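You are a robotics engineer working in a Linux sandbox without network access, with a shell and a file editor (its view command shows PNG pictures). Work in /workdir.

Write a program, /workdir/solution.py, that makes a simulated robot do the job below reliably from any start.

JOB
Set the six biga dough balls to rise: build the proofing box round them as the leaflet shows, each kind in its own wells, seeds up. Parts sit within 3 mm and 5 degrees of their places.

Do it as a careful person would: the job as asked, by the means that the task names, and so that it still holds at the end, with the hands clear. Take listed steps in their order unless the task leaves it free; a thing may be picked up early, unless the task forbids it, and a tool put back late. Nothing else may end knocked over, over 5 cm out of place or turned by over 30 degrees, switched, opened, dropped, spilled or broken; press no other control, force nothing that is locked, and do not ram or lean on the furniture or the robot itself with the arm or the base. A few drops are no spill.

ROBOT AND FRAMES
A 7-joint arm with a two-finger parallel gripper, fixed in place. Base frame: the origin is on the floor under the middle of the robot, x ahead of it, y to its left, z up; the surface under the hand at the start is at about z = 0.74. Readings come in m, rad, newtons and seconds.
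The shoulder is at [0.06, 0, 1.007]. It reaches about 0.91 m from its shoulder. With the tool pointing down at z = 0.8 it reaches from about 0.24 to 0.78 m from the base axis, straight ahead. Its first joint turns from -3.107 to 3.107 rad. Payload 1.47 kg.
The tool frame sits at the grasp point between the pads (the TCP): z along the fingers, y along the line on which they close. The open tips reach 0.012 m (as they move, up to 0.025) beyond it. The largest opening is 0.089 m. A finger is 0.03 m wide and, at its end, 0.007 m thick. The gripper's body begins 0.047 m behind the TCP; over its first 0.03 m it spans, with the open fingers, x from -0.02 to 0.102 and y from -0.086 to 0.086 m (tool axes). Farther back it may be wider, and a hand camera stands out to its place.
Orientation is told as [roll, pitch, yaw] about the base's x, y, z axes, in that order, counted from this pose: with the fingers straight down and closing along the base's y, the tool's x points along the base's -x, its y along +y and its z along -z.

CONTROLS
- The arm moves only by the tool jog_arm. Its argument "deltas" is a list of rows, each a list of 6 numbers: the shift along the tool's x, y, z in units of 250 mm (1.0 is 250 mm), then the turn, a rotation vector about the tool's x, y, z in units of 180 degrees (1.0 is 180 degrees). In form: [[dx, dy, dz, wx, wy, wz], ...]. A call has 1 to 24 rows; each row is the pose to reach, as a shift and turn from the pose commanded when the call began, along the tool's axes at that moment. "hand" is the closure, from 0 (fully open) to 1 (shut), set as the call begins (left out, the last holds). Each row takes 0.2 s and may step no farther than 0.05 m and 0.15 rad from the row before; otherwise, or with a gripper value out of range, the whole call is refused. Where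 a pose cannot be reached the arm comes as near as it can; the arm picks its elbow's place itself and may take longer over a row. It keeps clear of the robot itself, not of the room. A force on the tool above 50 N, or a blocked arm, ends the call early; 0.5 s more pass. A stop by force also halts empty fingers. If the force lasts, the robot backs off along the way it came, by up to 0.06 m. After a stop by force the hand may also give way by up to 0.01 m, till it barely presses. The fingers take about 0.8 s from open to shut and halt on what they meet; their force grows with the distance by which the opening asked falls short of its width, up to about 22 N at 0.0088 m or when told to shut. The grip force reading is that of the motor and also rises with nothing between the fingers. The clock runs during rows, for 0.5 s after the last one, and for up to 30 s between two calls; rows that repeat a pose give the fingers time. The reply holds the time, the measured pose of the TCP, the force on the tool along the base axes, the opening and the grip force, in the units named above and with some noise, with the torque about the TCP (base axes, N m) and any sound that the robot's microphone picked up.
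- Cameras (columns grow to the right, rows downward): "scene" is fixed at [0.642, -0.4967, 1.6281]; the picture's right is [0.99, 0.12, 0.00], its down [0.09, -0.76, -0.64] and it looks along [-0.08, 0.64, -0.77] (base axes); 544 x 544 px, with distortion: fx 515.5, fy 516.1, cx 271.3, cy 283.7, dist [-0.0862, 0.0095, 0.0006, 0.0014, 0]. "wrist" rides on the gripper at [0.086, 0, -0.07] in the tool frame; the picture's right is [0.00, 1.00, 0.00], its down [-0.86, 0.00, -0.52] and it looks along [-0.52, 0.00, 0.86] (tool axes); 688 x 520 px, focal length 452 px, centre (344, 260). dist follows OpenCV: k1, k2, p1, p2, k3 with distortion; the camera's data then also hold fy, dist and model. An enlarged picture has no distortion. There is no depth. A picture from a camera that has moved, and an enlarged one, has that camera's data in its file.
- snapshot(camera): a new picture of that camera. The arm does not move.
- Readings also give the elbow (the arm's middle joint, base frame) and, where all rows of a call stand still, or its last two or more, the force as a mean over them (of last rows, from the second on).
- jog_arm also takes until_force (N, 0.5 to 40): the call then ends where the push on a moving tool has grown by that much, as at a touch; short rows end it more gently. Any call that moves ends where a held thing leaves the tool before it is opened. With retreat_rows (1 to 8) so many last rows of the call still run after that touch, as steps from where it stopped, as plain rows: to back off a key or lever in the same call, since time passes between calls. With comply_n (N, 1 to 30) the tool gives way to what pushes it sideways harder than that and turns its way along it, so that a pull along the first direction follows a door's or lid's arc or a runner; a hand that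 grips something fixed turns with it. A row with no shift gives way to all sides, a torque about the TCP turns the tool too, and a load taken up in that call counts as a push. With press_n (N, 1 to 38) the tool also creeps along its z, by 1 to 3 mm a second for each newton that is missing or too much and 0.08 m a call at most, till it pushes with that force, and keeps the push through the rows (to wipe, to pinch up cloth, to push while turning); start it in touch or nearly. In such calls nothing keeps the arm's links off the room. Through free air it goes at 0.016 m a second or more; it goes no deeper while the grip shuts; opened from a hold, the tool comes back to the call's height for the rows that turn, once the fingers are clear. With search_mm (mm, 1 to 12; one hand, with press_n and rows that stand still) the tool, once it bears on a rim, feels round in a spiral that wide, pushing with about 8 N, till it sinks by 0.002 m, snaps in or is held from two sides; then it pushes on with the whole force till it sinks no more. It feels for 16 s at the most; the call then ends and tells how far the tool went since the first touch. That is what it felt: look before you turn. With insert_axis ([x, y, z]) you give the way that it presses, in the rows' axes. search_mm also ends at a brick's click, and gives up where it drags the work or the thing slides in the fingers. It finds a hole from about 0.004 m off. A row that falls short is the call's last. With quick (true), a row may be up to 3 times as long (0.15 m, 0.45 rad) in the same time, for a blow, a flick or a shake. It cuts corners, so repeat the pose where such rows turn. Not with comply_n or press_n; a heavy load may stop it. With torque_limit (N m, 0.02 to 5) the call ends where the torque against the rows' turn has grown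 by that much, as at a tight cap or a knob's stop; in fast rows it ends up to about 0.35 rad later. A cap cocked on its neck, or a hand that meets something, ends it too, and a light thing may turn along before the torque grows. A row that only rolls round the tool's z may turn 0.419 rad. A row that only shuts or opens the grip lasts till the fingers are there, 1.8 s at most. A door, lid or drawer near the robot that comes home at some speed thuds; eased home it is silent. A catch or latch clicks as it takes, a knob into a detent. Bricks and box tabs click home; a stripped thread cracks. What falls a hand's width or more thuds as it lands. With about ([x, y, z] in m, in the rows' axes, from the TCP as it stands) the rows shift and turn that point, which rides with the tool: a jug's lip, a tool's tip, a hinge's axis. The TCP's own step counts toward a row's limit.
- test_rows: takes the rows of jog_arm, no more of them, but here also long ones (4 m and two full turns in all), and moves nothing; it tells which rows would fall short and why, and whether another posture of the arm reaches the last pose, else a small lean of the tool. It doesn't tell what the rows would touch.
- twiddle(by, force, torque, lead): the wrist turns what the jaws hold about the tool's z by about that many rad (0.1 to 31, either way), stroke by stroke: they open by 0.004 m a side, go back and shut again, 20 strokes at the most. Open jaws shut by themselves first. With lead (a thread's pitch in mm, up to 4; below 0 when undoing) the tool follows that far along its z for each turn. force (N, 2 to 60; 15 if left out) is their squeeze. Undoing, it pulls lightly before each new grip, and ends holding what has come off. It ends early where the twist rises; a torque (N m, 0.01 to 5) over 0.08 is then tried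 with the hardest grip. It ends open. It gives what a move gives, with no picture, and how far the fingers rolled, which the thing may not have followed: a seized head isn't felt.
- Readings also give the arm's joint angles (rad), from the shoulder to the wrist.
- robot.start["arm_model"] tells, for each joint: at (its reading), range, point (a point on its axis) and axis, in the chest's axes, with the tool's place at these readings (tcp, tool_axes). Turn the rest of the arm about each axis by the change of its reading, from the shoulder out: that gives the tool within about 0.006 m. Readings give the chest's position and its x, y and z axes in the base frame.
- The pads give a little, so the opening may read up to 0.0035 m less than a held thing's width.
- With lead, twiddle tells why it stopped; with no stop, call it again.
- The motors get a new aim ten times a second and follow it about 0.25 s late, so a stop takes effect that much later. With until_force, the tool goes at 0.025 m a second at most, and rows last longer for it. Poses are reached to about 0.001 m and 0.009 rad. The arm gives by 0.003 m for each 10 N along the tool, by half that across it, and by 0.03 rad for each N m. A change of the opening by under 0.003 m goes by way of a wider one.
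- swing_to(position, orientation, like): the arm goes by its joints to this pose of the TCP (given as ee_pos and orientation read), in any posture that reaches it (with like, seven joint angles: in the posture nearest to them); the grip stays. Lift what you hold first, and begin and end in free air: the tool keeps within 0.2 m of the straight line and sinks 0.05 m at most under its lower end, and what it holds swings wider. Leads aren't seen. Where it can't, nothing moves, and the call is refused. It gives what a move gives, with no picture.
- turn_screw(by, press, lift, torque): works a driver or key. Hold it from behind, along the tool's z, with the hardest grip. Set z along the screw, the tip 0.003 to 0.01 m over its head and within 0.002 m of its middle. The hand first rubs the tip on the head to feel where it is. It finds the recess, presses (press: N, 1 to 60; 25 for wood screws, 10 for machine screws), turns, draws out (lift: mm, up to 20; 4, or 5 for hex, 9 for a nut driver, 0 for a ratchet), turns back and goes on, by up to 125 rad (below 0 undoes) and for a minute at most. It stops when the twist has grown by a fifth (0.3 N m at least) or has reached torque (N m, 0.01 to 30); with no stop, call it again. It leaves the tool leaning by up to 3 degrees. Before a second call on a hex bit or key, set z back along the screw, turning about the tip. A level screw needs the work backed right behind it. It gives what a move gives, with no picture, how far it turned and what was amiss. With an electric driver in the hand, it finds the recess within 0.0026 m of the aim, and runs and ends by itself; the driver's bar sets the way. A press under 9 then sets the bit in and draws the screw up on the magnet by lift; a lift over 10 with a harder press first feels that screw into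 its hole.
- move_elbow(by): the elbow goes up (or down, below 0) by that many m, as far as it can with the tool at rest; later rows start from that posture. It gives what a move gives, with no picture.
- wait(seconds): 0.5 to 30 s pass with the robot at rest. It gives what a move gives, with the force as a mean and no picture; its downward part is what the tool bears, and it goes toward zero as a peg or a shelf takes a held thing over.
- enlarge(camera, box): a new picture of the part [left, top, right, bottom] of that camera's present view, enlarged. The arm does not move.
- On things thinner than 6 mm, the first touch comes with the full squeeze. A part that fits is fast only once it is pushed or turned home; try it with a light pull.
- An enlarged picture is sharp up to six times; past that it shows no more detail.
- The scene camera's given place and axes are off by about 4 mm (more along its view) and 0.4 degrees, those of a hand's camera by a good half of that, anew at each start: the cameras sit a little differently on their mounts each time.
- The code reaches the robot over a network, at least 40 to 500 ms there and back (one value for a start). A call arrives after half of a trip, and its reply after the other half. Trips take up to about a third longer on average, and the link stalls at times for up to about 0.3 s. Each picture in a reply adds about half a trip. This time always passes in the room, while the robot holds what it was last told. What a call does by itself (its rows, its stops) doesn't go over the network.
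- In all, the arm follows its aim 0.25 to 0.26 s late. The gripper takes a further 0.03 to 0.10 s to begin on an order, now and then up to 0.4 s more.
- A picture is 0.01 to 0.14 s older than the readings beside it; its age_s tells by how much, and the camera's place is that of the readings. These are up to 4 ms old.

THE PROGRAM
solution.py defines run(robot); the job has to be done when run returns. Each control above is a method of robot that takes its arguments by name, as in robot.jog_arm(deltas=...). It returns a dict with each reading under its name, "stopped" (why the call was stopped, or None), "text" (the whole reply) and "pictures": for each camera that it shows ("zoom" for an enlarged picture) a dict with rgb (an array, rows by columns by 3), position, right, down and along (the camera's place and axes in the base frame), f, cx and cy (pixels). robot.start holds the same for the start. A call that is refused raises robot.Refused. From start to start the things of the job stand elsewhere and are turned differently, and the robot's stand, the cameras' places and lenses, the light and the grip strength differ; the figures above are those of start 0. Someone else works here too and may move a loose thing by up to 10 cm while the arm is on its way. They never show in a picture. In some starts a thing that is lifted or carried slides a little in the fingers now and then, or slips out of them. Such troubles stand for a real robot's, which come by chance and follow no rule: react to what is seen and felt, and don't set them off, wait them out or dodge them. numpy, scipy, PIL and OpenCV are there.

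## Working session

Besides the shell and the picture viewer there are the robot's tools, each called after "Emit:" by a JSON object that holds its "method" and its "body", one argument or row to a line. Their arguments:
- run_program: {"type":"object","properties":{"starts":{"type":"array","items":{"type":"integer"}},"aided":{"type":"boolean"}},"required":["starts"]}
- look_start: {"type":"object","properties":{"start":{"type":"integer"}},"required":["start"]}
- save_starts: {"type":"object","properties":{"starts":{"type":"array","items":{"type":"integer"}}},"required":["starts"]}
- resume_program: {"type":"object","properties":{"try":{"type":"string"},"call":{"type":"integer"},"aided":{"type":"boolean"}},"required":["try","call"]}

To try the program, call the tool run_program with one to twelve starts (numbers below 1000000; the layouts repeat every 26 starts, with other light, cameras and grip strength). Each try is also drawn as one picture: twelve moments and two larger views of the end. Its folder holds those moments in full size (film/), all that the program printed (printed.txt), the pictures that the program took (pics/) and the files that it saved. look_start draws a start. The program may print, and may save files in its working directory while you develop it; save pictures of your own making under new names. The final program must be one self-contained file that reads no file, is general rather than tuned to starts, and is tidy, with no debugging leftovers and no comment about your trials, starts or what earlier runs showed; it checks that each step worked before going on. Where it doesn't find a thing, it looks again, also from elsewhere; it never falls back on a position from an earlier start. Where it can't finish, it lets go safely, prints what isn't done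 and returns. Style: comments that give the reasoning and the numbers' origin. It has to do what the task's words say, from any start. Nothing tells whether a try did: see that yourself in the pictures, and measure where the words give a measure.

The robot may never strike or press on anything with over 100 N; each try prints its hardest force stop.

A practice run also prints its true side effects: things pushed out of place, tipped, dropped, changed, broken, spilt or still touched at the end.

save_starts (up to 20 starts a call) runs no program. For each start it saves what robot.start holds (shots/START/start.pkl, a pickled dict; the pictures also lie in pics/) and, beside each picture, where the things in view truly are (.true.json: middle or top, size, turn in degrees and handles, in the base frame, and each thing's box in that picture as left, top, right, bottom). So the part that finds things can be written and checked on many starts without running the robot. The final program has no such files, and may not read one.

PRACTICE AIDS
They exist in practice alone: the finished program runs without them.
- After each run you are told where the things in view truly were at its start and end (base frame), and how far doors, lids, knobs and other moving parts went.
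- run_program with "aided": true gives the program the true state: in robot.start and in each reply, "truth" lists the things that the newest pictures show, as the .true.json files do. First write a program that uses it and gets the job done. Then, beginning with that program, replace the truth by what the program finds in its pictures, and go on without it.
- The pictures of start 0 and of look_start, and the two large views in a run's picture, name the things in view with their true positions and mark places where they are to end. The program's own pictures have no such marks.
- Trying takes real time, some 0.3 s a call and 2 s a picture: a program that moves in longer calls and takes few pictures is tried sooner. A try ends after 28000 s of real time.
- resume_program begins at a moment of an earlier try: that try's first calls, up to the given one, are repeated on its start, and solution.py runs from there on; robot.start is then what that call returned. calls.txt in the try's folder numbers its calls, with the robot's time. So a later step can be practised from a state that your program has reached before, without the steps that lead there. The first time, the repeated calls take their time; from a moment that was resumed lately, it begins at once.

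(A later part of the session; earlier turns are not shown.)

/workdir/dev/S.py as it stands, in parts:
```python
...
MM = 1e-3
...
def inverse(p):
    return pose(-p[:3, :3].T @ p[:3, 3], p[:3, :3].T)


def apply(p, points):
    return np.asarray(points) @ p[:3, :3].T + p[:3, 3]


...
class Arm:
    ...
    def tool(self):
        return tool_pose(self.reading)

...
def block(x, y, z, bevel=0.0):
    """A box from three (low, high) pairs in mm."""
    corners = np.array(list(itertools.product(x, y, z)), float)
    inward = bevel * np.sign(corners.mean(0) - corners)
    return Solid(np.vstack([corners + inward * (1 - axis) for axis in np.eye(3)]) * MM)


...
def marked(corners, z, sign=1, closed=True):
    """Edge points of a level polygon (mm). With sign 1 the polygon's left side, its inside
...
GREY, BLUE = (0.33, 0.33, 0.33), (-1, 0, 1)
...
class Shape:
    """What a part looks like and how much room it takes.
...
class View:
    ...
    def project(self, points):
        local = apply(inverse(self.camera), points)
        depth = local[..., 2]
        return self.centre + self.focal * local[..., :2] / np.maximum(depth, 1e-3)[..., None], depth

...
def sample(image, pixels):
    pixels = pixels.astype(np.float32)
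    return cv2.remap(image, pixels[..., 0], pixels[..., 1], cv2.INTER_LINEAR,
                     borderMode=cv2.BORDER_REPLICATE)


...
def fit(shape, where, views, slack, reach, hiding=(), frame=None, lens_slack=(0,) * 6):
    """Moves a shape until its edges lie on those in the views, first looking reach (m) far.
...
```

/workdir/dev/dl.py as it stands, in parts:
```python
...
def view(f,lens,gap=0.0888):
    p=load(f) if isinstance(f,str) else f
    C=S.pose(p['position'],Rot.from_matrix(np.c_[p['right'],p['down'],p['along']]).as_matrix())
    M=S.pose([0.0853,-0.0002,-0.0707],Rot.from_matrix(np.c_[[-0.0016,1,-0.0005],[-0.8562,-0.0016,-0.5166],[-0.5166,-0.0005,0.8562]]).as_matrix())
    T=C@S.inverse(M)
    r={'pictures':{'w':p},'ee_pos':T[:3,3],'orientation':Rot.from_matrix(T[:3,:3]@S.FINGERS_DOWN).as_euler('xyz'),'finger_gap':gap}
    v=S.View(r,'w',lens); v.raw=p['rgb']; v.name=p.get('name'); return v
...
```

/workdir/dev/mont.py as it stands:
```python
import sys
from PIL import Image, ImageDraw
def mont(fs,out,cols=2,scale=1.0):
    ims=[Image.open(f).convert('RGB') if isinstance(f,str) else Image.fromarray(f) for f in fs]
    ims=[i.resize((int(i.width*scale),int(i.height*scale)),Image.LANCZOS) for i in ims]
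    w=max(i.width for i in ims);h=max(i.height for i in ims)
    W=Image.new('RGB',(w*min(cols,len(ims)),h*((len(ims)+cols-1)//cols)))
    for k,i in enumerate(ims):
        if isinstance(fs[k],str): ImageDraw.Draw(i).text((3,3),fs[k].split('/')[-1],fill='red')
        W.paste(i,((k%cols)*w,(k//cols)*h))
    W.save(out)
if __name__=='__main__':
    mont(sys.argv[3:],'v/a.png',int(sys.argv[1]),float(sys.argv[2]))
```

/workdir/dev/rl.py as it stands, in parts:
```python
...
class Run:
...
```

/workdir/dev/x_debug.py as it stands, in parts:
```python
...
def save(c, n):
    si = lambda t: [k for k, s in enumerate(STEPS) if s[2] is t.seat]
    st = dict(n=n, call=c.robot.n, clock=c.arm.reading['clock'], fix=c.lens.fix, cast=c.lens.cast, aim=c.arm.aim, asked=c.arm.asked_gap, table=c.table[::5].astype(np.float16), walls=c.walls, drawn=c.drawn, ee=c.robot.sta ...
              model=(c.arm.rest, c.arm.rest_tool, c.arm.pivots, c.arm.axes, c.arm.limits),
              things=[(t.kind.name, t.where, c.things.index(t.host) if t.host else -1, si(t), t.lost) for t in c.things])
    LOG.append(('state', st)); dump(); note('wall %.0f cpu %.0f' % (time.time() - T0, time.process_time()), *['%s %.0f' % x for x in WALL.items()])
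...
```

```bash
cd /workdir/dev; cat src/55_match.py; sed -n 20,213p src/50_vision.py
```

```text
SEED_LINE = 14 * MM                       # the seeds reach down to about a ball's widest part


def speckle(grey, scale):
    """From 0 to 1, how thickly bright specks lie round each pixel; bright lines don't count."""
    half = int(SPECK * scale) // 2 + 2
    lines = [cv2.morphologyEx(grey, cv2.MORPH_OPEN, cv2.line(
        np.zeros((2 * half + 1,) * 2, np.uint8), half + end, half - end, 1))
        for end in circle(half, sides=16)[:8].round().astype(int)]
    return np.minimum(blurred(np.minimum(grey - np.max(lines, 0), 0.25), 2 * MM * scale) / 0.04, 1)


def ball_share(hues, inside, outside):
    """For each pixel, from 0 to 1, how much commoner its hue is inside a ball than outside."""
    bins = np.clip(hues / 0.015 + 64, 0, 127).astype(int) @ (128, 1)

    def frequency(mask):
        counts = np.bincount(bins[mask], minlength=128 * 128).reshape(128, 128)
        return blurred(counts / max(mask.sum(), 1), 1.5).ravel() + 1e-5

    return np.float32(frequency(inside) / (frequency(inside) + frequency(outside)))[bins]


def outline_scores(view, shape, where, shifts, hiding, width, by_hue):
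    """For each shift of a shape, how well its edges stand out in the view (0 to 1), and the
    share of them that can be seen. Colours are compared width (m) either side of an edge."""
    rows = visible_edges(view, shape, where, hiding, most=110)
    if len(rows) < 12:
        return np.zeros((2, len(shifts)))
    pixels, depth = view.project(apply(where, rows[:, 0]) + shifts[:, None])
    scale = view.focal[0] / np.median(depth)
    across = max(width * scale, 1.0)
    normal = edge_normals(view, where, rows) * across
    # Only the part of the picture that is needed gets filtered.
    low = np.clip(pixels.min((0, 1)) - 10 * MM * scale, 0, view.size - 8).astype(int)
    high = np.clip(pixels.max((0, 1)) + 10 * MM * scale, 8, view.size).astype(int)
    part, at = np.s_[low[1]:high[1], low[0]:high[0]], pixels - low

    def step(picture):
        picture = blurred(picture, 0.5 * across)
        return sample(picture, at - normal) - sample(picture, at + normal)

    def contrast(picture):
        change = step(picture)
        grey = change.mean(2, keepdims=True)
        size = np.sqrt(np.square(grey[..., 0]) + 4 * np.square(change - grey).sum(2))
        return size / (size + 0.1)          # a faint edge counts nearly as much as a sharp one

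    score = contrast(view.log[part])
    if shape is BALL:
        # Seeds make edges everywhere, so the seeded part is judged without its specks.
        plain, pace = despeckled(view.log[part], SPECK * scale), unit(normal) * MM * scale
        score = np.where(rows[:, 0, 2] > SEED_LINE, contrast(plain), score)
        if by_hue:
            free, span = view.free[part] > 0, np.abs(shifts).max()
            middle = view.project(apply(where, BALL.middle))[0] - low
            radius = np.hypot(*(np.indices(free.shape)[::-1] - middle[:, None, None])) / scale
            share = ball_share(view.hues[part], free & (radius < max(20 * MM - span, 10 * MM)),
                               free & (np.abs(radius - 33.5 * MM - span / 2) < 6.5 * MM))
            # Poppy seeds have nearly the pan's hue, so specks within the outline count too.
            seeds = speckle(view.log[part].mean(2), scale)
            score = 0.3 * score + 0.7 * step(share) + 0.25 * sample(seeds, at - 5 * pace)
        else:
            # Specks beyond the outline show that it is in the wrong place.
            specks = blurred(np.minimum((view.log[part] - plain).mean(2), 0.3), MM * scale)
            score -= 2 * sample(specks, at + 3 * pace)
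    seen = sample(view.free, pixels) * ((pixels > 2) & (pixels < view.size - 3)).all(2)
    return np.array([(score * seen).sum(1) / np.maximum(seen.sum(1), 0.7 * len(rows)),
                     np.full(len(shifts), min(len(rows) / 60, 1))])


def search(shape, where, views, spans, hiding=(), axes=np.eye(3), finest=0.5 * MM, by_hue=False):
    """Tries all shifts within spans (m, along axes), first on a coarse grid, then on finer
    ones round the best. Unlike fit, this cannot be caught by a wrong edge nearby.

    by_hue is for a ball seen against the pan, whose rings and gleams make edges too."""
    spans, step = np.array(spans, float), max(max(spans) / 8, 2 * MM)
    while True:
        steps = [step * np.arange(-n, n + 1) for n in np.floor(spans / step + 0.5)]
        shifts = np.stack(np.meshgrid(*steps), -1).reshape(-1, 3) @ axes.T
        score, share = np.stack([outline_scores(view, shape, where, shifts, hiding,
                                                max(0.6 * step, MM), by_hue) for view in views], 1)
        mean = (score * share).sum(0) / np.maximum(share.sum(0), 1)
        best = np.argmax(mean)
        where = shifted(where, shifts[best])
        if step <= finest:
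            return Fit(where, mean[best], score[-1, best])
        spans, step = np.minimum(spans, step), step / 2


def in_box(where):
    """Whether a pose lies higher than the board, and so on the box's base or above it."""
    return where[2, 3] > TABLE + (PLATE_TOP - 1.5) * MM


def locate_ball(where, views, spans, hiding):
    """A ball's size tells its distance only to a few millimetres. So where it is found
    near the height of the table, the board or a well's floor, it is taken to stand on that."""
    found = search(BALL, where, views, spans, hiding, by_hue=in_box(where))
    for z in TABLE + np.array([0, BOARD.box[1, 2], (PAN_LEVEL + WELL_FLOOR) * MM]):
        if spans[2] and abs(found.where[2, 3] - z) < 4 * MM and tilt_of(where) < DEG:
            return search(BALL, at_height(found.where, z), views, (4 * MM, 4 * MM, 0), hiding,
                          by_hue=in_box(where))
    return found


def sphere(count):
    """Directions spread evenly all round, along a spiral."""
    z, angle = 1 - (2 * np.arange(count) + 1) / count, np.arange(count) * np.pi * (3 - np.sqrt(5))
    return np.c_[np.sqrt(1 - z * z) * np.cos(angle), np.sqrt(1 - z * z) * np.sin(angle), z]


def lean_towards(top):
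    """The smallest turn that makes the z axis point along top."""
    return turn(unit(np.cross(UP, top)) * np.arccos(top[2]))


def seeded_side(middle, views):
    """The way in which a ball's top points: where it is grainy, and smooth on the far side."""
    tops, skin, radii = sphere(1200), sphere(300), BALL.box[1] - BALL.middle
    axes = np.array([lean_towards(top).T for top in tops])
    points, normals = middle + (skin * radii) @ axes, unit(skin / radii) @ axes
    seeded, total, count = np.sign(skin[:, 2] * radii[2] + BALL.middle[2] - SEED_LINE), 0, 0
    for view in views:
        pixels, depth = view.project(points)
        pace, grey = MM * view.focal[0] / depth.mean(), view.log.mean(2)
        grain = sample(blurred(np.abs(grey - blurred(grey, pace)), 0.8 * pace), pixels)
        seen = (np.sum(normals * unit(view.eye - points), 2) > 0.45) * sample(view.free, pixels)
        total += (seen * seeded * np.clip(grain / 0.05 - 1, -1, 1)).sum(1)
        count += seen.sum(1)
    # Where the line between the two is out of sight, the ball most likely lies flat.
    score = total / np.maximum(count, 1) + 0.08 * np.abs(tops[:, 2])
    return unit(np.exp((score - score.max()) / 0.01) @ tops)


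def lean_ball(where, views, hiding, seeded):
    """A ball may lean on an edge or lie on its sloping underside, and would lie so in its
    well too. Its seeds tell the tilt or else, to some 10 degrees, its flattened outline.
    Small tilts count as none, as the ball rocks upright from them."""
    def match(axes, near, span):
        middle = apply(near, BALL.middle)
        return search(BALL, pose(middle - axes @ BALL.middle, axes), views, (span,) * 3, hiding,
                      by_hue=in_box(where))

    best = match(np.eye(3), where, 14 * MM)
    if seeded:
        for span in (6 * MM, 2 * MM):
            best = match(lean_towards(seeded_side(apply(best.where, BALL.middle), views)), best.where, span)
    else:
        for step in np.array([30, 16, 10, 6]) * DEG:
            best = max([best] + [match(turn((*change, 0)) @ best.where[:3, :3], best.where, 2 * MM)
                                 for change in circle(step, sides=6)], key=lambda f: f.support)
    upright, tilt = match(np.eye(3), best.where, 2 * MM), tilt_of(best.where)
    note("lean", tilt / DEG, best.support, upright.support, apply(best.where, BALL.middle) / MM)
    tilted = tilt > 60 * DEG or (tilt > 16 * DEG and best.support > upright.support + 0.01)
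    return best if tilted else upright




class Lens:
    """The correction from a camera's reported pose to its true one, and its colour cast."""

    def __init__(self):
        self.fix, self.cast = np.eye(4), np.zeros(2, np.float32)

    def balance(self, views):
        """Takes the green of the table as the zero of all hues."""
        hues = np.vstack([view.hues[view.free > 0][::7] for view in views])
        self.cast = np.median(hues[(hues < -0.04).all(1)], axis=0)


def blurred(image, sigma):
    return cv2.GaussianBlur(image, (0, 0), sigma)


def despeckled(image, size):
    """The image without its bright specks of up to size pixels."""
    size = int(np.clip(size, 3, 41)) | 1
    return cv2.morphologyEx(image, cv2.MORPH_OPEN,
                            cv2.getStructuringElement(cv2.MORPH_ELLIPSE, (size, size)))


class View:
    """One picture, with the camera's pose and the hand's at that moment."""

    def __init__(self, reading, camera, lens):
        picture = reading["pictures"][camera]
        self.lens, self.tool, self.gap = lens, tool_pose(reading), reading["finger_gap"]
        self.rgb = blurred(picture["rgb"].astype(np.float32), 0.6)
        # Ratios of colours stay the same in light and shade, hence the logarithm.
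        self.log = np.log(self.rgb + 6)
        self.hues = self.log[..., ::2] - self.log[..., 1:2]
        axes = np.column_stack([picture["right"], picture["down"], picture["along"]])
        self.reported = pose(picture["position"], Rotation.from_matrix(axes).as_matrix())
        self.focal = np.array([picture["f"], picture.get("fy", picture["f"])])
        self.centre = np.array([picture["cx"], picture["cy"]]) - 0.5
        self.size = np.array(self.rgb.shape[1::-1])
        self.load = []                      # (shape, pose) of what the hand holds
        self.free = np.ones(self.rgb.shape[:2], np.uint8)
        for low, high in hand_boxes(self.gap)[:8]:
            corners = list(itertools.product(*zip(low - 1.5 * MM, high + 1.5 * MM)))
            pixels, depth = self.project(apply(self.tool, corners))
            if depth.min() > 0:
                cv2.fillConvexPoly(self.free, cv2.convexHull(pixels.astype(np.int32)), 0)

    @property
    def camera(self):
        return self.reported @ self.lens.fix

    @property
    def eye(self):
        return self.camera[:3, 3]

    def project(self, points):
        local = apply(inverse(self.camera), points)
        depth = local[..., 2]
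        return self.centre + self.focal * local[..., :2] / np.maximum(depth, 1e-3)[..., None], depth

    def on_level(self, pixels, z):
        """The points at height z that the pixels show."""
        flat = (np.asarray(pixels, float) - self.centre) / self.focal
        rays = np.concatenate([flat, np.ones_like(flat[..., :1])], -1) @ self.camera[:3, :3].T
        return self.eye + rays * ((z - self.eye[2]) / rays[..., 2:])

    def cover(self, parts):
        """A mask of the pixels that the parts, given as (shape, pose), take up."""
        mask = np.zeros_like(self.free)
        for shape, where in parts:
            for solid in shape.solids:
                pixels, depth = self.project(apply(where, solid.corners))
                if depth.min() > 0.01:
                    cv2.fillConvexPoly(mask, cv2.convexHull(pixels.round().astype(np.int32)), 1)
        return cv2.dilate(mask, np.ones((5, 5), np.uint8))

    def shows(self, points, border=3):
        """Which points lie in the picture and not behind a finger."""
        pixels, depth = self.project(points)
        good = (depth > 0.02) & ((pixels > border) & (pixels < self.size - 1 - border)).all(-1)
        u, v = pixels[good].round().astype(int).T
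        good[good] = self.free[v, u] > 0
        return good


def sample(image, pixels):
    pixels = pixels.astype(np.float32)
    return cv2.remap(image, pixels[..., 0], pixels[..., 1], cv2.INTER_LINEAR,
                     borderMode=cv2.BORDER_REPLICATE)


def visible_edges(view, shape, where, hiding, most=700):
    """The shape's edge points that the view shows; hiding lists (shape, pose) in the way."""
    rows = shape.edges(apply(inverse(where), view.eye))
    rows = rows[view.shows(apply(where, rows[:, 0]))]
    back = inverse(where)
    return unhidden(rows[::len(rows) // most + 1], apply(back, view.eye),
                    [(other, back @ place) for other, place in [*hiding, *view.load]])


def edge_normals(view, where, rows):
    """For each edge point, the direction in the picture that leads outward across it."""
    points = apply(where, rows[:, 0])
    tangent, outward = (view.project(points + 1e-4 * rows[:, k] @ where[:3, :3].T)[0]
                        - view.project(points)[0] for k in (1, 2))
    normal = unit(tangent)[:, ::-1] * (1, -1)
    return normal * np.where(np.sum(normal * outward, 1) < 0, -1, 1)[:, None]


def find_edges(view, where, rows, window):
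    """Looks across each expected edge, within window pixels, for the steepest step.

    Returns the pixels found, the outward normals and the steps' strengths (0 for none)."""
    pixels, normal = view.project(apply(where, rows[:, 0]))[0], edge_normals(view, where, rows)
    tangent = normal[:, ::-1] * (1, -1)
    offsets = np.arange(-window - 1, window + 1.01, 0.5)
    across = pixels[:, None] + offsets[:, None] * normal[:, None]
    profile = sum(sample(view.rgb, across + k * tangent[:, None]) for k in (-1.2, 0, 1.2)) / 3
    fall = profile[:, :-2] - profile[:, 2:]
    fall = np.where(rows[:, 3].any(1, keepdims=True), np.sum(fall * rows[:, 3:], 2),
                    np.linalg.norm(fall, axis=2))
    left, middle, right = fall[:, :-2], fall[:, 1:-1], fall[:, 2:]
    offsets = offsets[2:-2]
    peaks = np.where((middle >= left) & (middle > right), np.maximum(middle, 0), 0)
    best = np.argmax(peaks * np.exp(-0.7 * (offsets / window) ** 2), axis=1)
    index = np.arange(len(rows)), best
    bend = np.minimum(left[index] - 2 * middle[index] + right[index], -1e-6)
    found = offsets[best] + 0.5 * np.clip(0.5 * (left[index] - right[index]) / bend, -0.5, 0.5)
    return pixels + found[:, None] * normal, normal, peaks[index]


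WEAKEST_EDGE = 2.5                        # grey levels per pixel; the grain stays below it

# A pose matched to pictures. support tells from 0 to 1 how well all its edges were found,
# firm the same for those that most surely tell whether it is still there.
Fit = namedtuple("Fit", "where support firm")


def fit(shape, where, views, slack, reach, hiding=(), frame=None, lens_slack=(0,) * 6):
    """Moves a shape until its edges lie on those in the views, first looking reach (m) far.

    slack holds how far it may be from the first guess, as three shifts (m) and three turns
    (rad) along the axes of frame; a 0 holds that direction. With lens_slack the camera's
    mounting is fitted too."""
    frame = pose(where[:3, 3]) if frame is None else frame
    slack = np.r_[slack, lens_slack]
    free, lens = slack > 0, views[0].lens
    first, first_fix, state = where, lens.fix, np.zeros(12)
    for number, share in enumerate((1, 0.7, 0.45, 0.25, 0, 0)):
        if number % 2 == 0:
            edges = [visible_edges(view, shape, where, hiding) for view in views]
        matches, strength, window = [], [], []
        for view, rows in zip(views, edges):
            if len(rows):
                # Errors count in pixels, or in the shape's own roughness where that is more.
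                scale = view.focal[0] / np.median(view.project(apply(where, rows[:, 0]))[1])
                least = max(1.0, shape.rough * scale)
                wide = max(share * reach * scale, 2 * least)
                pixels, normal, step = find_edges(view, where, rows, wide)
                matches.append((view, rows[:, 0], pixels, normal / least))
                strength, window = np.r_[strength, step], np.r_[window, [wide / least] * len(rows)]
        if not matches:
            lens.fix = first_fix
            return Fit(first, 0, 0)
        weight = (strength > WEAKEST_EDGE) * np.minimum(strength / (np.median(strength) + 1), 1)
        for cut in (window, window * 0.7, np.maximum(window * 0.5, 1.2)):
            errors, jacobians = [], []
            for view, local, pixels, normal in matches:
                points = apply(where, local)
                seen = apply(inverse(view.camera), points)
                errors.append(np.sum(normal * (pixels - view.project(points)[0]), 1))
                pull = normal * view.focal / seen[:, 2:]
                pull = np.c_[pull, -np.sum(pull * seen[:, :2], 1) / seen[:, 2]]
                in_frame = pull @ view.camera[:3, :3].T @ frame[:3, :3]
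                lever = apply(inverse(frame), points) - state[:3]
                jacobians.append(np.c_[in_frame, np.cross(lever, in_frame),
                                       -pull, -np.cross(seen, pull)])
            error, jacobian = np.concatenate(errors), np.vstack(jacobians)[:, free]
            # Neighbouring edge points share their errors, so each counts for little.
            w = 0.3 * weight * np.maximum(1 - (error / cut) ** 2, 0) ** 2
            prior = 1 / slack[free] ** 2
            state[free] += np.linalg.solve(jacobian.T @ (w[:, None] * jacobian) + np.diag(prior),
                                           jacobian.T @ (w * error) - prior * state[free])
            where = frame @ pose(state[:3], turn(state[3:6])) @ inverse(frame) @ first
            lens.fix = first_fix @ pose(state[6:9], turn(state[9:]))
    # A part that has slid along its length still matches its long edges, so both sorts of
    # edge must be found, and in the newest view, unless that hides them.
    found = (np.abs(error) < 1.2) & (weight > 0)
    newest, lengthwise = found[len(found) - len(edges[-1]):], np.abs(edges[-1][:, 1, 0]) > 0.7
    firm = min((newest[sort].sum() + 2) / (sort.sum() + 2) for sort in (lengthwise, ~lengthwise))
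    return Fit(where, found.sum() / max(len(found), 100), firm)
```

```bash
cd /workdir; cat dev/dl.py | head -50; cat > dev/t103.py <<'E'
from rl import *
r=Run('039_start256')
ims=[]
for n in (666,688,690,693):
    v=r.view(n)
    ims.append(cv2.resize(v.raw[120:520,264:424],None,fx=2.2,fy=2.2,interpolation=cv2.INTER_CUBIC))
Image.fromarray(np.hstack(ims)).save('v/a.png')
E
python3 dev/t103.py
```

```text
import numpy as np, json, cv2, glob, pickle
from PIL import Image, ImageDraw
from scipy.spatial.transform import Rotation as Rot
def load(f):
    d=json.load(open(f[:-4]+'.json'))
    for k in('position','right','down','along'): d[k]=np.array(d[k])
    d['rgb']=np.array(Image.open(f).convert('RGB')); d['name']=f
    return d
def Rz(a): return Rot.from_euler('z',a).as_matrix()
def proj(p,P):
    d=np.asarray(P)-p['position']; z=d@p['along']
    return np.stack([p['cx']+p['f']*(d@p['right'])/z,p['cy']+p['f']*(d@p['down'])/z],-1)
def rect(p,o,ex,ey,xr,yr,res,grid=10):
    xs=np.arange(xr[0],xr[1],res);ys=np.arange(yr[1],yr[0],-res)
    X,Y=np.meshgrid(xs,ys); P=np.array(o)+X[...,None]*1e-3*np.array(ex)+Y[...,None]*1e-3*np.array(ey)
    uv=(proj(p,P)-0.5).astype(np.float32)
    im=Image.fromarray(cv2.remap(p['rgb'],uv[...,0],uv[...,1],cv2.INTER_CUBIC)); d=ImageDraw.Draw(im,'RGBA')
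    for x in range(int(np.ceil(xr[0]/grid))*grid,int(xr[1]),grid):
        u=(x-xr[0])/res; d.line([u,0,u,im.height],fill=(255,0,0,70)); d.text((u+1,0),str(x),fill='yellow')
    for y in range(int(np.ceil(yr[0]/grid))*grid,int(yr[1]),grid):
        v=(yr[1]-y)/res; d.line([0,v,im.width,v],fill=(255,0,0,70)); d.text((0,v),str(y),fill='yellow')
    return np.array(im)
import S
from mont import mont
MOUNT=None
def view(f,lens,gap=0.0888):
    p=load(f) if isinstance(f,str) else f
    C=S.pose(p['position'],Rot.from_matrix(np.c_[p['right'],p['down'],p['along']]).as_matrix())
    M=S.pose([0.0853,-0.0002,-0.0707],Rot.from_matrix(np.c_[[-0.0016,1,-0.0005],[-0.8562,-0.0016,-0.5166],[-0.5166,-0.0005,0.8562]]).as_matrix())
    T=C@S.inverse(M)
    r={'pictures':{'w':p},'ee_pos':T[:3,3],'orientation':Rot.from_matrix(T[:3,:3]@S.FINGERS_DOWN).as_euler('xyz'),'finger_gap':gap}
    v=S.View(r,'w',lens); v.raw=p['rgb']; v.name=p.get('name'); return v
def draw(v,items,scale=1,crop=None,hiding=()):
    im=np.clip(getattr(v,'raw',v.rgb),0,255).astype(np.uint8).copy()
    im[v.free==0]=(im[v.free==0]*.8).astype(np.uint8)+np.array([0,0,40],np.uint8)
    im=cv2.resize(im,None,fx=scale,fy=scale,interpolation=cv2.INTER_CUBIC)
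    allp=[]
    for sh,w in items:
        rows=S.visible_edges(v,sh,w,hiding)
        if not len(rows): continue
        px=(v.project(S.apply(w,rows[:,0]))[0]+0.5)*scale-0.5; allp.append(px)
        for u,vv in px: cv2.circle(im,(int(round(u*16)),int(round(vv*16))),13,(255,0,255),-1,cv2.LINE_AA,4)
    if crop and allp:
        a=np.vstack(allp); lo=np.maximum(a.min(0)-crop,0).astype(int); hi=(a.max(0)+crop).astype(int); im=im[lo[1]:hi[1],lo[0]:hi[0]]
    return im
def vrect(v,W,xr,yr,res,grid=10,axes=(0,1)):
    C=v.camera; p={'position':C[:3,3],'right':C[:3,0],'down':C[:3,1],'along':C[:3,2],'f':v.focal[0],'cx':v.centre[0]+.5,'cy':v.centre[1]+.5,'rgb':v.raw}
    return rect(p,W[:3,3],W[:3,axes[0]],W[:3,axes[1]],xr,yr,res,grid)
```

View /workdir/v/a.png

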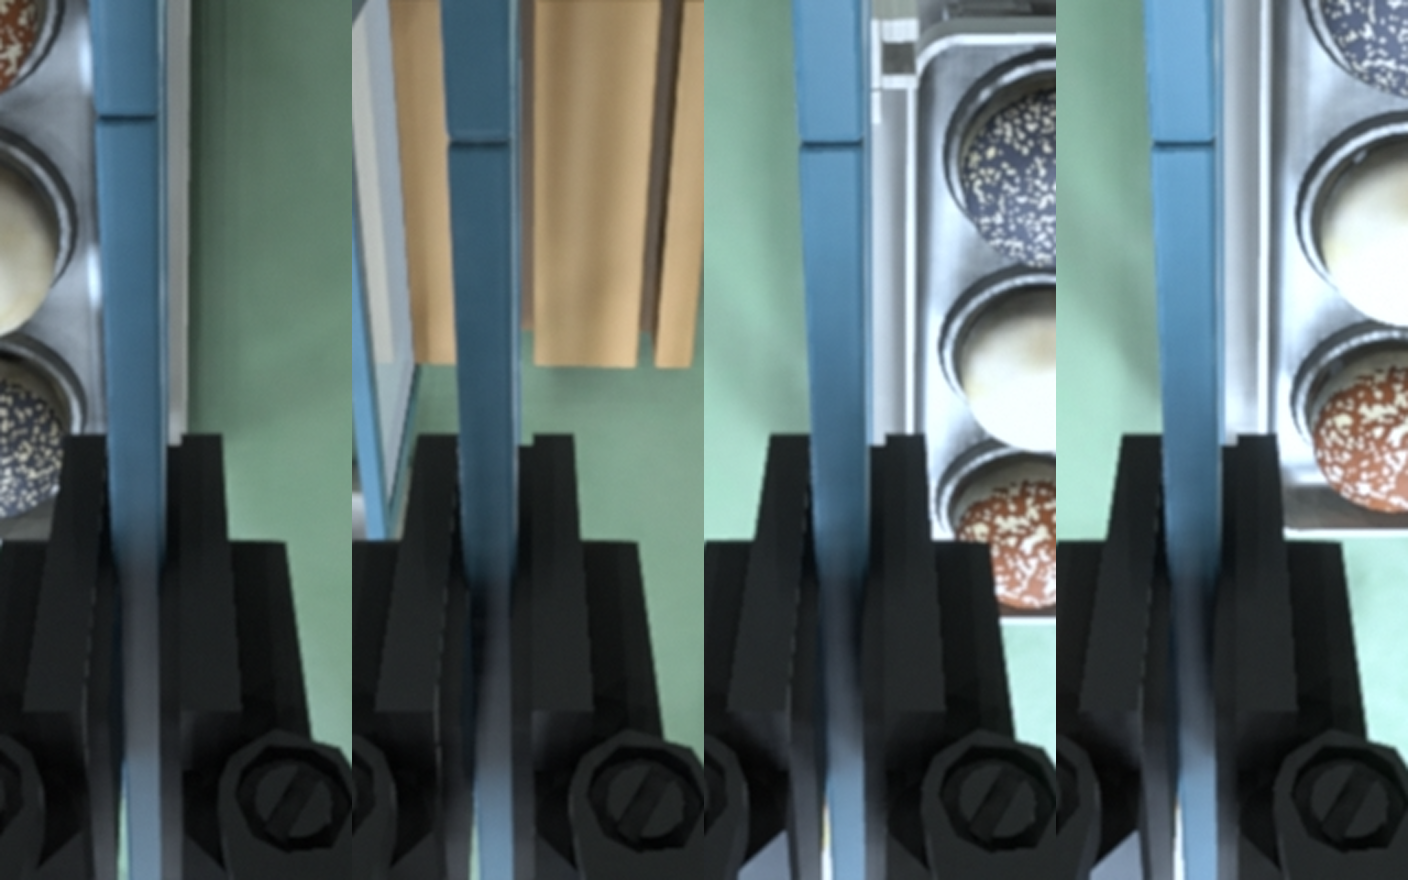

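```bash
cd /workdir; cat > dev/t103.py <<'E'
from rl import *
r=Run('039_start256')
ims=[];im2=[]
for n in (666,688,690,693,699):
    v=r.view(n)
    ims.append(cv2.resize(v.raw[0:200,304:374],None,fx=4,fy=4,interpolation=cv2.INTER_CUBIC))
Image.fromarray(np.hstack(ims)).save('v/a.png')
E
python3 dev/t103.py; cat dev/src/30_shapes.py | sed -n 1,165p
```

```text
# --------------------------------------------------------------------------------------
# Shapes
# --------------------------------------------------------------------------------------

def along(a, b, spacing):
    """Evenly spaced points between a and b, half a space in from the ends."""
    count = max(int(round(np.linalg.norm(b - a) / spacing)), 1)
    return a + ((np.arange(count) + 0.5) / count)[:, None] * (b - a)


class Solid:
    """A convex body, with points along its edges from which its outline is chosen."""

    def __init__(self, corners):
        self.corners = np.asarray(corners, float)
        hull = ConvexHull(self.corners)
        self.faces = self.corners[hull.simplices]
        self.planes = np.unique(hull.equations.round(7), axis=0)
        self.middle = self.corners.mean(0)
        self.radius = np.linalg.norm(self.corners - self.middle, axis=1).max()
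        rows = []
        for face, neighbours in enumerate(hull.neighbors):
            for k, other in enumerate(neighbours):
                n1, n2 = hull.equations[[face, other], :3]
                if other > face and n1 @ n2 < 0.99999:
                    a, b = np.delete(self.faces[face], k, axis=0)
                    rows += [(p, unit(b - a), n1, n2) for p in along(a, b, 1.5 * MM)]
        self.edges = np.array(rows)

    def outline(self, eye):
        """Rows of (point, tangent, outward direction) on the outline seen from eye."""
        point, tangent, n1, n2 = self.edges.transpose(1, 0, 2)
        sight = eye - point
        rim = (np.sum(n1 * sight, 1) > 0) != (np.sum(n2 * sight, 1) > 0)
        return np.stack([point, tangent, n1 + n2], 1)[rim]

    def entry(self, eye, points):
        """Where the rays from eye to the points enter: 1 at the point, inf for a miss."""
        rays, result = points - eye, np.full(len(points), np.inf)
        near = np.linalg.norm(np.cross(unit(rays), self.middle - eye), axis=1) < self.radius
        height = self.planes[:, :3] @ eye + self.planes[:, 3]
        rate = rays[near] @ self.planes[:, :3].T
        t = -height / np.where(np.abs(rate) < 1e-12, 1e-12, rate)
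        enter = np.where(rate <= -1e-12, t, 0).max(1)
        leave = np.where(rate > -1e-12, t, np.inf).min(1)
        result[near] = np.where(enter < leave, enter, np.inf)
        return result

    def surface(self, spacing):
        """Points all over the surface."""
        points = []
        for a, b, c in self.faces:
            n = int(max(np.linalg.norm([b - a, c - a, c - b], axis=1)) / spacing) + 1
            i, j = np.triu_indices(n + 1)
            points.append(a + np.outer(i / n, b - a) + np.outer(1 - j / n, c - a))
        points = np.vstack(points)
        return points[np.unique((points / spacing).round(), axis=0, return_index=True)[1]]


def block(x, y, z, bevel=0.0):
    """A box from three (low, high) pairs in mm."""
    corners = np.array(list(itertools.product(x, y, z)), float)
    inward = bevel * np.sign(corners.mean(0) - corners)
    return Solid(np.vstack([corners + inward * (1 - axis) for axis in np.eye(3)]) * MM)


def lathe(profile, sides=32, x=0.0, y=0.0):
    """A round body from (radius, height) pairs in mm."""
    return Solid(np.array([(*p, z) for r, z in profile for p in circle(r, x, y, sides)]) * MM)


def marked(corners, z, sign=1, closed=True):
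    """Edge points of a level polygon (mm). With sign 1 the polygon's left side, its inside
    when it runs anticlockwise, is the brighter one."""
    corners = np.array([(x, y, z) for x, y in corners]) * MM
    ends = np.roll(corners, -1, 0) if closed else corners[1:]
    return np.array([(p, unit(b - a), sign * np.cross(unit(b - a), UP))
                     for a, b in zip(corners, ends) for p in along(a, b, 1.5 * MM)])


def circle(radius, x=0.0, y=0.0, sides=48):
    angles = np.arange(sides) * 2 * np.pi / sides
    return np.c_[x + radius * np.cos(angles), y + radius * np.sin(angles)]


GREY, BLUE = (0.33, 0.33, 0.33), (-1, 0, 1)


def coloured(rows, colour):
    return np.concatenate([rows, np.broadcast_to(colour, (len(rows), 1, 3))], 1)


class Shape:
    """What a part looks like and how much room it takes.

    solids give its outline (with outlined, only so many of them); colour is the mix of R, G
    and B that is higher on the part than beside it (0: any change of colour is an edge). marks
    are further edges of that colour, shades those between bright and dark. rough tells how
    exact the edges are (mm); bulk takes up room but is not seen."""

    def __init__(self, solids, colour, marks=(), shades=(), outlined=None, bulk=(), rough=0.2,
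                 spacing=3):
        self.solids, self.outlined = solids, solids[:outlined]
        self.colour, self.rough = colour, rough * MM
        self.marks = np.vstack([np.zeros((0, 4, 3))] + [coloured(rows, colour) for rows in marks]
                               + [coloured(rows, GREY) for rows in shades])
        self.cloud = np.vstack([s.surface(spacing * MM) for s in [*solids, *bulk]])
        self.box = np.array([self.cloud.min(0), self.cloud.max(0)])
        self.corners = np.array(list(itertools.product(*self.box.T)))
        self.middle, self.radius = self.box.mean(0), np.linalg.norm(self.box[1] - self.box[0]) / 2

    def entry(self, eye, points):
        if not (unit(points - eye) @ (self.middle - eye) + 1e-9).clip(0).max(initial=0) ** 2 \
                > np.sum(np.square(self.middle - eye)) - self.radius ** 2:
            return np.full(len(points), np.inf)         # all rays pass far from the part
        return np.min([s.entry(eye, points) for s in self.solids], axis=0)

    def edges(self, eye):
        """Rows of (point, tangent, outward direction, colour) on the edges that can be seen
        from eye, all in the part's own frame."""
        rows = self.marks
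        if self.outlined:
            outline = np.vstack([s.outline(eye) for s in self.outlined])
            point, tangent, outward = outline.transpose(1, 0, 2)
            side = unit(np.cross(tangent, point - eye))
            side *= np.sign(np.sum(side * outward, 1))[:, None]
            # An outline counts only where the part does not go on beside it.
            alone = np.isinf(np.minimum(self.entry(eye, point + 0.3 * MM * side),
                                        self.entry(eye, point + 1.5 * MM * side)))
            rows = np.vstack([rows, coloured(np.stack([point, tangent, side], 1)[alone], self.colour)])
        reach = np.linalg.norm(rows[:, 0] - eye, axis=1)
        return rows[(1 - self.entry(eye, rows[:, 0])) * reach < 1.0 * MM]


def unhidden(rows, eye, parts):
    """The edge points that none of the parts, given as (shape, pose), hides from eye."""
    for shape, where in parts:
        if len(rows):
            back = inverse(where)
            rows = rows[shape.entry(apply(back, eye), apply(back, rows[:, 0])) > 0.995]
    return rows


class Filled:
    """A shape with what sits in it, as (shape, pose in its frame), to be matched as one.

    All these parts hide edges. The panes' top bars also add their own: they sit snugly, and
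    of the filled base little else shows but its plate, whose two edges are easily confused."""

    def __init__(self, shape, riders):
        self.parts, self.rough = [(shape, np.eye(4)), *riders], shape.rough

    def edges(self, eye):
        found = [unhidden(self.parts[0][0].edges(eye), eye, self.parts[1:])]
        covered = any(shape is LID for shape, _ in self.parts)
        for k, (shape, where) in enumerate(self.parts):
            if shape in (LONG_PANE, SHORT_PANE) and not covered:
                rows = shape.edges(apply(inverse(where), eye))
                rows = rows[rows[:, 0, 2] > (BAR_LEVEL - 0.1) * MM]
                rows[:, :3] = rows[:, :3] @ where[:3, :3].T
                rows[:, 0] += where[:3, 3]
                found.append(unhidden(rows, eye, self.parts[:k] + self.parts[k + 1:]))
        return np.vstack(found)
```

View /workdir/v/a.png

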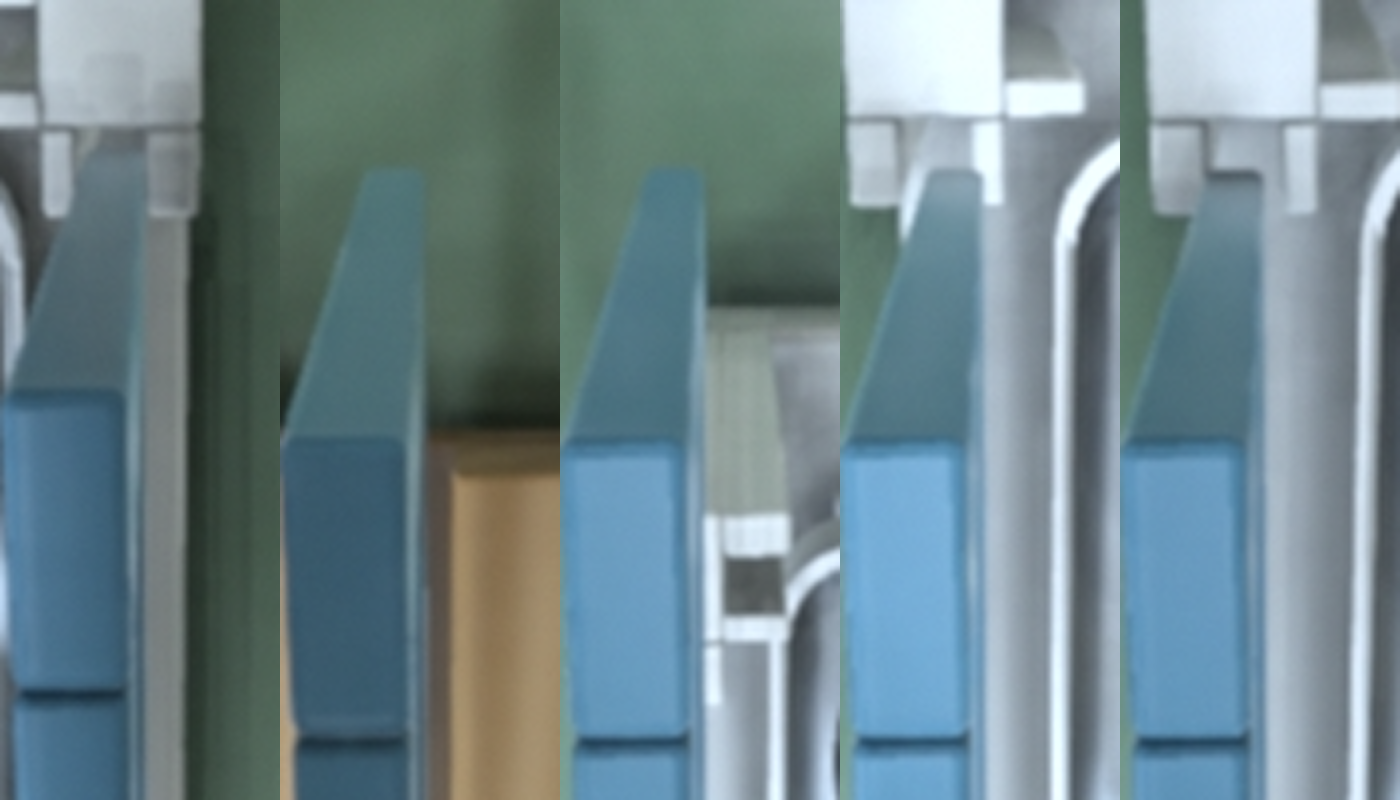

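```bash
cd /workdir; cat dev/t99.py; cat > dev/t104.py <<'E'
from rl import *
S.note=lambda *a:None
def whole(length):
    x, y = length / 2, (-2.5, 2.5)
    ends = [marked([(s * x, -2), (s * x, 2)], 0, s, False) for s in (1, -1)]
    seams = [marked([(at + 0.2 * s, -2), (at + 0.2 * s, 2)], 98, -s, False) for at in (x - 12, 12 - x) for s in (1, -1)]
    return Shape([block((-x,x),y,(0,98))], BLUE, 6 * ends, 3 * seams)
W={'LONG_PANE':whole(217),'SHORT_PANE':whole(157)}
def seam(view,shape,where):
    x=(shape.box[1,0]-12*MM)*np.sign(apply(inverse(where),view.eye)[0])
    off=np.arange(-60,61)*0.1*MM
    pts=np.array([[(x+o,y*MM,98*MM) for o in off] for y in (-1,0,1)])
    px=view.project(apply(where,pts))[0]
    prof=sample(view.log,px).mean((0,2))
    return px[1,prof.argmin(),1]
import sys
for d in sys.argv[1:]:
    r=Run(d); seen=set(); print(d, r.lens.fix[:3,3]/MM)
    for e in r.fits:
        if e[1] in W and len(e[8])==6 and abs(e[8][4]-0.06)<1e-9 and e[4][0] not in seen:
            n=e[4][0]; seen.add(n); v=r.view(n)
            if len(seen)>16: break
            mid=apply(e[3],W[e[1]].middle)
            T=[t for t in v.truth if 'pane' in t['name'] and np.linalg.norm(np.array(t['centre'])-mid)<0.02]
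            if not T: continue
            out=[]
            for sh in (getattr(S,e[1]),W[e[1]]):
                f=fit(sh,e[2],[v],e[8],4*MM,frame=e[7])
                out.append('%s %.2f %.2f'%((apply(f.where,sh.middle)-T[0]['centre'])@v.tool[:3,:3]/MM,f.support,f.firm))
            print(n,*out,'seam %.1f'%seam(v,W[e[1]],e[2]),sep=' | ')
E
python3 dev/t104.py 039_start256 037_start255 037_start234
```

```text
import sys,pickle,glob,numpy as np,collections
sys.path.insert(0,'dev')
from S import *
np.set_printoptions(suppress=True,precision=1,linewidth=200)
N={'LONG_PANE':('long side pane',49),'SHORT_PANE':('short side pane',49),'TILE':('terracotta warming tile',8.5),'RAIL':('wooden rail',10),'PAN':('roll pan',12),'LID':('proofing box lid',18.7)}
R=collections.defaultdict(list)
for d in sorted(glob.glob('runs/03[1-7]*')+glob.glob('runs/02[6-9]*')):
    L=pickle.load(open(d+'/log.pkl','rb')); V={e[1]:e for e in L if e[0]=='view'}
    seq=collections.OrderedDict()
    for e in L:
        if e[0]=='fit' and e[1] in N and len(e[4])==1 and len(e[8])==6 and abs(e[8][0]-.004)<1e-9:
            n=e[4][0]
            if n not in seq or e[6]>seq[n][6]+.02: seq[n]=e
    cur=None;lastn=-99
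    for n,e in seq.items():
        if not V[n][4]: continue
        T=[t for t in V[n][4] if t['name']==N[e[1]][0]]; c=apply(e[3],(0,0,N[e[1]][1]*MM))
        if not T: continue
        t=min(T,key=lambda t:np.linalg.norm(t['centre']-c))
        if n-lastn>16 or cur[0]!=e[1]: cur=[e[1],d[5:],n,[],[]]; R[e[1][-4:]].append(cur); z0=apply(inverse(V[n][2])@e[2],(0,0,N[e[1]][1]*MM))[2]
        lastn=n; cur[3].append((c[2]-t['centre'][2])/MM); cur[4].append((apply(inverse(V[n][2]),t['centre'])[2]-z0)/MM)
for k,v in R.items():
    e=np.array([c[3][min(2,len(c[3])-1)] for c in v]); print(k,len(v),'err pct',np.percentile(e,[0,5,25,50,75,95,100]))
    for c in v:
        if np.abs(c[3]).max()>4 or np.abs(c[4]).max()>3.5: print('   ',c[1],c[2],'err',np.array(c[3][:6]),'true slide',np.array(c[4][:6]))
039_start256 [ 3.9  -1.76 -0.89]
661 | [-0.44  0.13 -5.08] 0.93 0.77 | [-1.44  0.57  0.78] 0.96 0.92 | seam 173.2
663 | [-0.42  0.71 -3.32] 0.93 0.80 | [-0.89  0.62 -0.29] 0.94 0.92 | seam 173.4
666 | [-0.53  0.88 -5.94] 0.86 0.84 | [-1.47  0.6  -0.37] 0.89 0.78 | seam 173.5
673 | [-0.71  1.16 -3.82] 0.86 0.64 | [-1.38  0.71 -0.21] 0.94 0.88 | seam 173.2
688 | [ 0.4   0.37 -5.89] 0.94 0.77 | [-0.7   0.39  0.06] 0.95 0.92 | seam 185.6
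690 | [-0.29  2.13 -1.  ] 0.85 0.52 | [-0.91  0.76  2.38] 0.97 0.94 | seam 185.2
693 | [2.41 1.47 0.73] 0.71 0.50 | [-0.75  0.71  0.21] 0.85 0.73 | seam 185.1
699 | [-0.4   1.95 -4.71] 0.83 0.53 | [-1.45  1.2   0.37] 0.91 0.85 | seam 185.1
703 | [-0.07  1.68 -5.13] 0.77 0.55 | [-1.17  0.85 -0.66] 0.85 0.72 | seam 185.2
712 | [-0.84  1.61 -5.82] 0.84 0.56 | [-1.87  0.5  -0.4 ] 0.95 0.92 | seam 185.2
716 | [-0.44  2.86 -3.76] 0.81 0.47 | [-1.41  1.18 -0.42] 0.88 0.78 | seam 185.1
721 | [-0.28  2.2  -2.57] 0.76 0.41 | [-1.23  0.33  0.19] 0.86 0.75 | seam 185.3
037_start255 [ 1.87  0.24 -5.28]
378 | [ 0.11 -0.08  1.18] 0.99 0.98 | [ 0.11 -0.08  1.2 ] 0.98 0.98 | seam 352.1
381 | [-0.38  0.36  2.81] 1.00 1.00 | [-0.38  0.36  2.78] 1.00 1.00 | seam 348.9
384 | [-0.42  0.27  3.82] 0.97 0.96 | [-0.44  0.26  4.02] 0.97 0.96 | seam 331.9
389 | [-0.66  0.66  3.89] 0.96 0.96 | [-0.69  0.64  4.31] 0.96 0.94 | seam 331.9
405 | [-0.11  0.42  1.58] 0.96 0.95 | [-0.15  0.41  1.78] 0.95 0.95 | seam 176.3
408 | [-0.17  0.36  4.56] 0.99 0.98 | [-0.19  0.36  4.73] 0.99 0.98 | seam 177.0
411 | [ 0.14 -0.15  3.3 ] 0.99 0.98 | [ 0.09 -0.16  3.57] 0.99 0.98 | seam 177.0
418 | [0.24 0.42 3.17] 0.99 0.98 | [0.2  0.4  3.39] 0.99 0.98 | seam 177.0
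433 | [-1.28 -0.59  0.88] 0.94 0.92 | [-1.24 -0.6   0.65] 0.94 0.92 | seam 170.0
436 | [-1.77  0.71  2.17] 0.97 0.96 | [-1.72  0.72  1.92] 0.98 0.98 | seam 161.3
439 | [-1.28  1.39  4.18] 1.00 1.00 | [-1.28  1.39  4.19] 1.00 1.00 | seam 161.3
446 | [-2.01  0.84  4.88] 0.99 0.98 | [-2.02  0.84  4.9 ] 0.99 0.98 | seam 161.2
461 | [-1.16 -0.32  1.08] 1.00 1.00 | [-1.14 -0.3   0.97] 1.00 1.00 | seam 171.0
464 | [-0.33 -1.02  2.71] 0.99 0.97 | [-0.3  -0.99  2.57] 1.00 0.98 | seam 170.2
467 | [-0.04 -0.93  1.99] 0.98 0.97 | [-0.04 -0.93  2.03] 0.98 0.97 | seam 169.9
474 | [ 0.31 -0.7   1.9 ] 1.00 0.99 | [ 0.31 -0.7   1.83] 1.00 0.99 | seam 170.2
037_start234 [ 0.79 -0.17 -4.  ]
335 | [-0.13 -0.86  2.52] 0.99 0.98 | [-0.15 -0.84  2.64] 0.99 0.98 | seam 185.1
338 | [-0.59 -0.89  2.65] 0.99 0.98 | [-0.6  -0.89  2.74] 0.99 0.98 | seam 185.1
341 | [ 0.04 -0.87  3.21] 0.98 0.97 | [ 0.01 -0.86  3.41] 0.97 0.96 | seam 184.9
347 | [-0.12 -0.91  2.42] 0.98 0.97 | [-0.16 -0.91  2.62] 0.97 0.96 | seam 184.8
362 | [-0.44 -0.04  2.16] 1.00 1.00 | [-0.45 -0.05  2.17] 1.00 1.00 | seam 170.3
365 | [-0.48  0.19  1.52] 1.00 1.00 | [-0.5   0.18  1.61] 1.00 1.00 | seam 170.1
368 | [-0.73  0.77  2.37] 1.00 0.99 | [-0.75  0.76  2.54] 1.00 0.99 | seam 170.3
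373 | [-1.36  0.13  1.9 ] 1.00 1.00 | [-1.38  0.13  2.  ] 1.00 1.00 | seam 169.8
388 | [-0.51  1.08  1.78] 1.00 1.00 | [-0.49  1.06  1.66] 1.00 1.00 | seam 171.2
392 | [-0.63 -0.67  2.66] 1.00 1.00 | [-0.64 -0.66  2.75] 1.00 1.00 | seam 171.0
395 | [-1.14 -0.63  2.11] 1.00 0.99 | [-1.17 -0.63  2.17] 1.00 0.99 | seam 171.2
399 | [-1.31 -0.24  2.98] 1.00 1.00 | [-1.31 -0.24  3.01] 1.00 1.00 | seam 171.3
414 | [-0.27  0.29  1.23] 0.99 0.98 | [-0.24  0.28  1.14] 0.99 0.98 | seam 174.0
416 | [ 0.59 -0.13  2.28] 1.00 1.00 | [ 0.6  -0.13  2.26] 1.00 1.00 | seam 175.2
419 | [-0.41  0.24  2.75] 1.00 1.00 | [-0.42  0.24  2.74] 1.00 1.00 | seam 174.9
424 | [-0.32  0.22  1.96] 1.00 1.00 | [-0.32  0.22  1.96] 1.00 1.00 | seam 175.0
```

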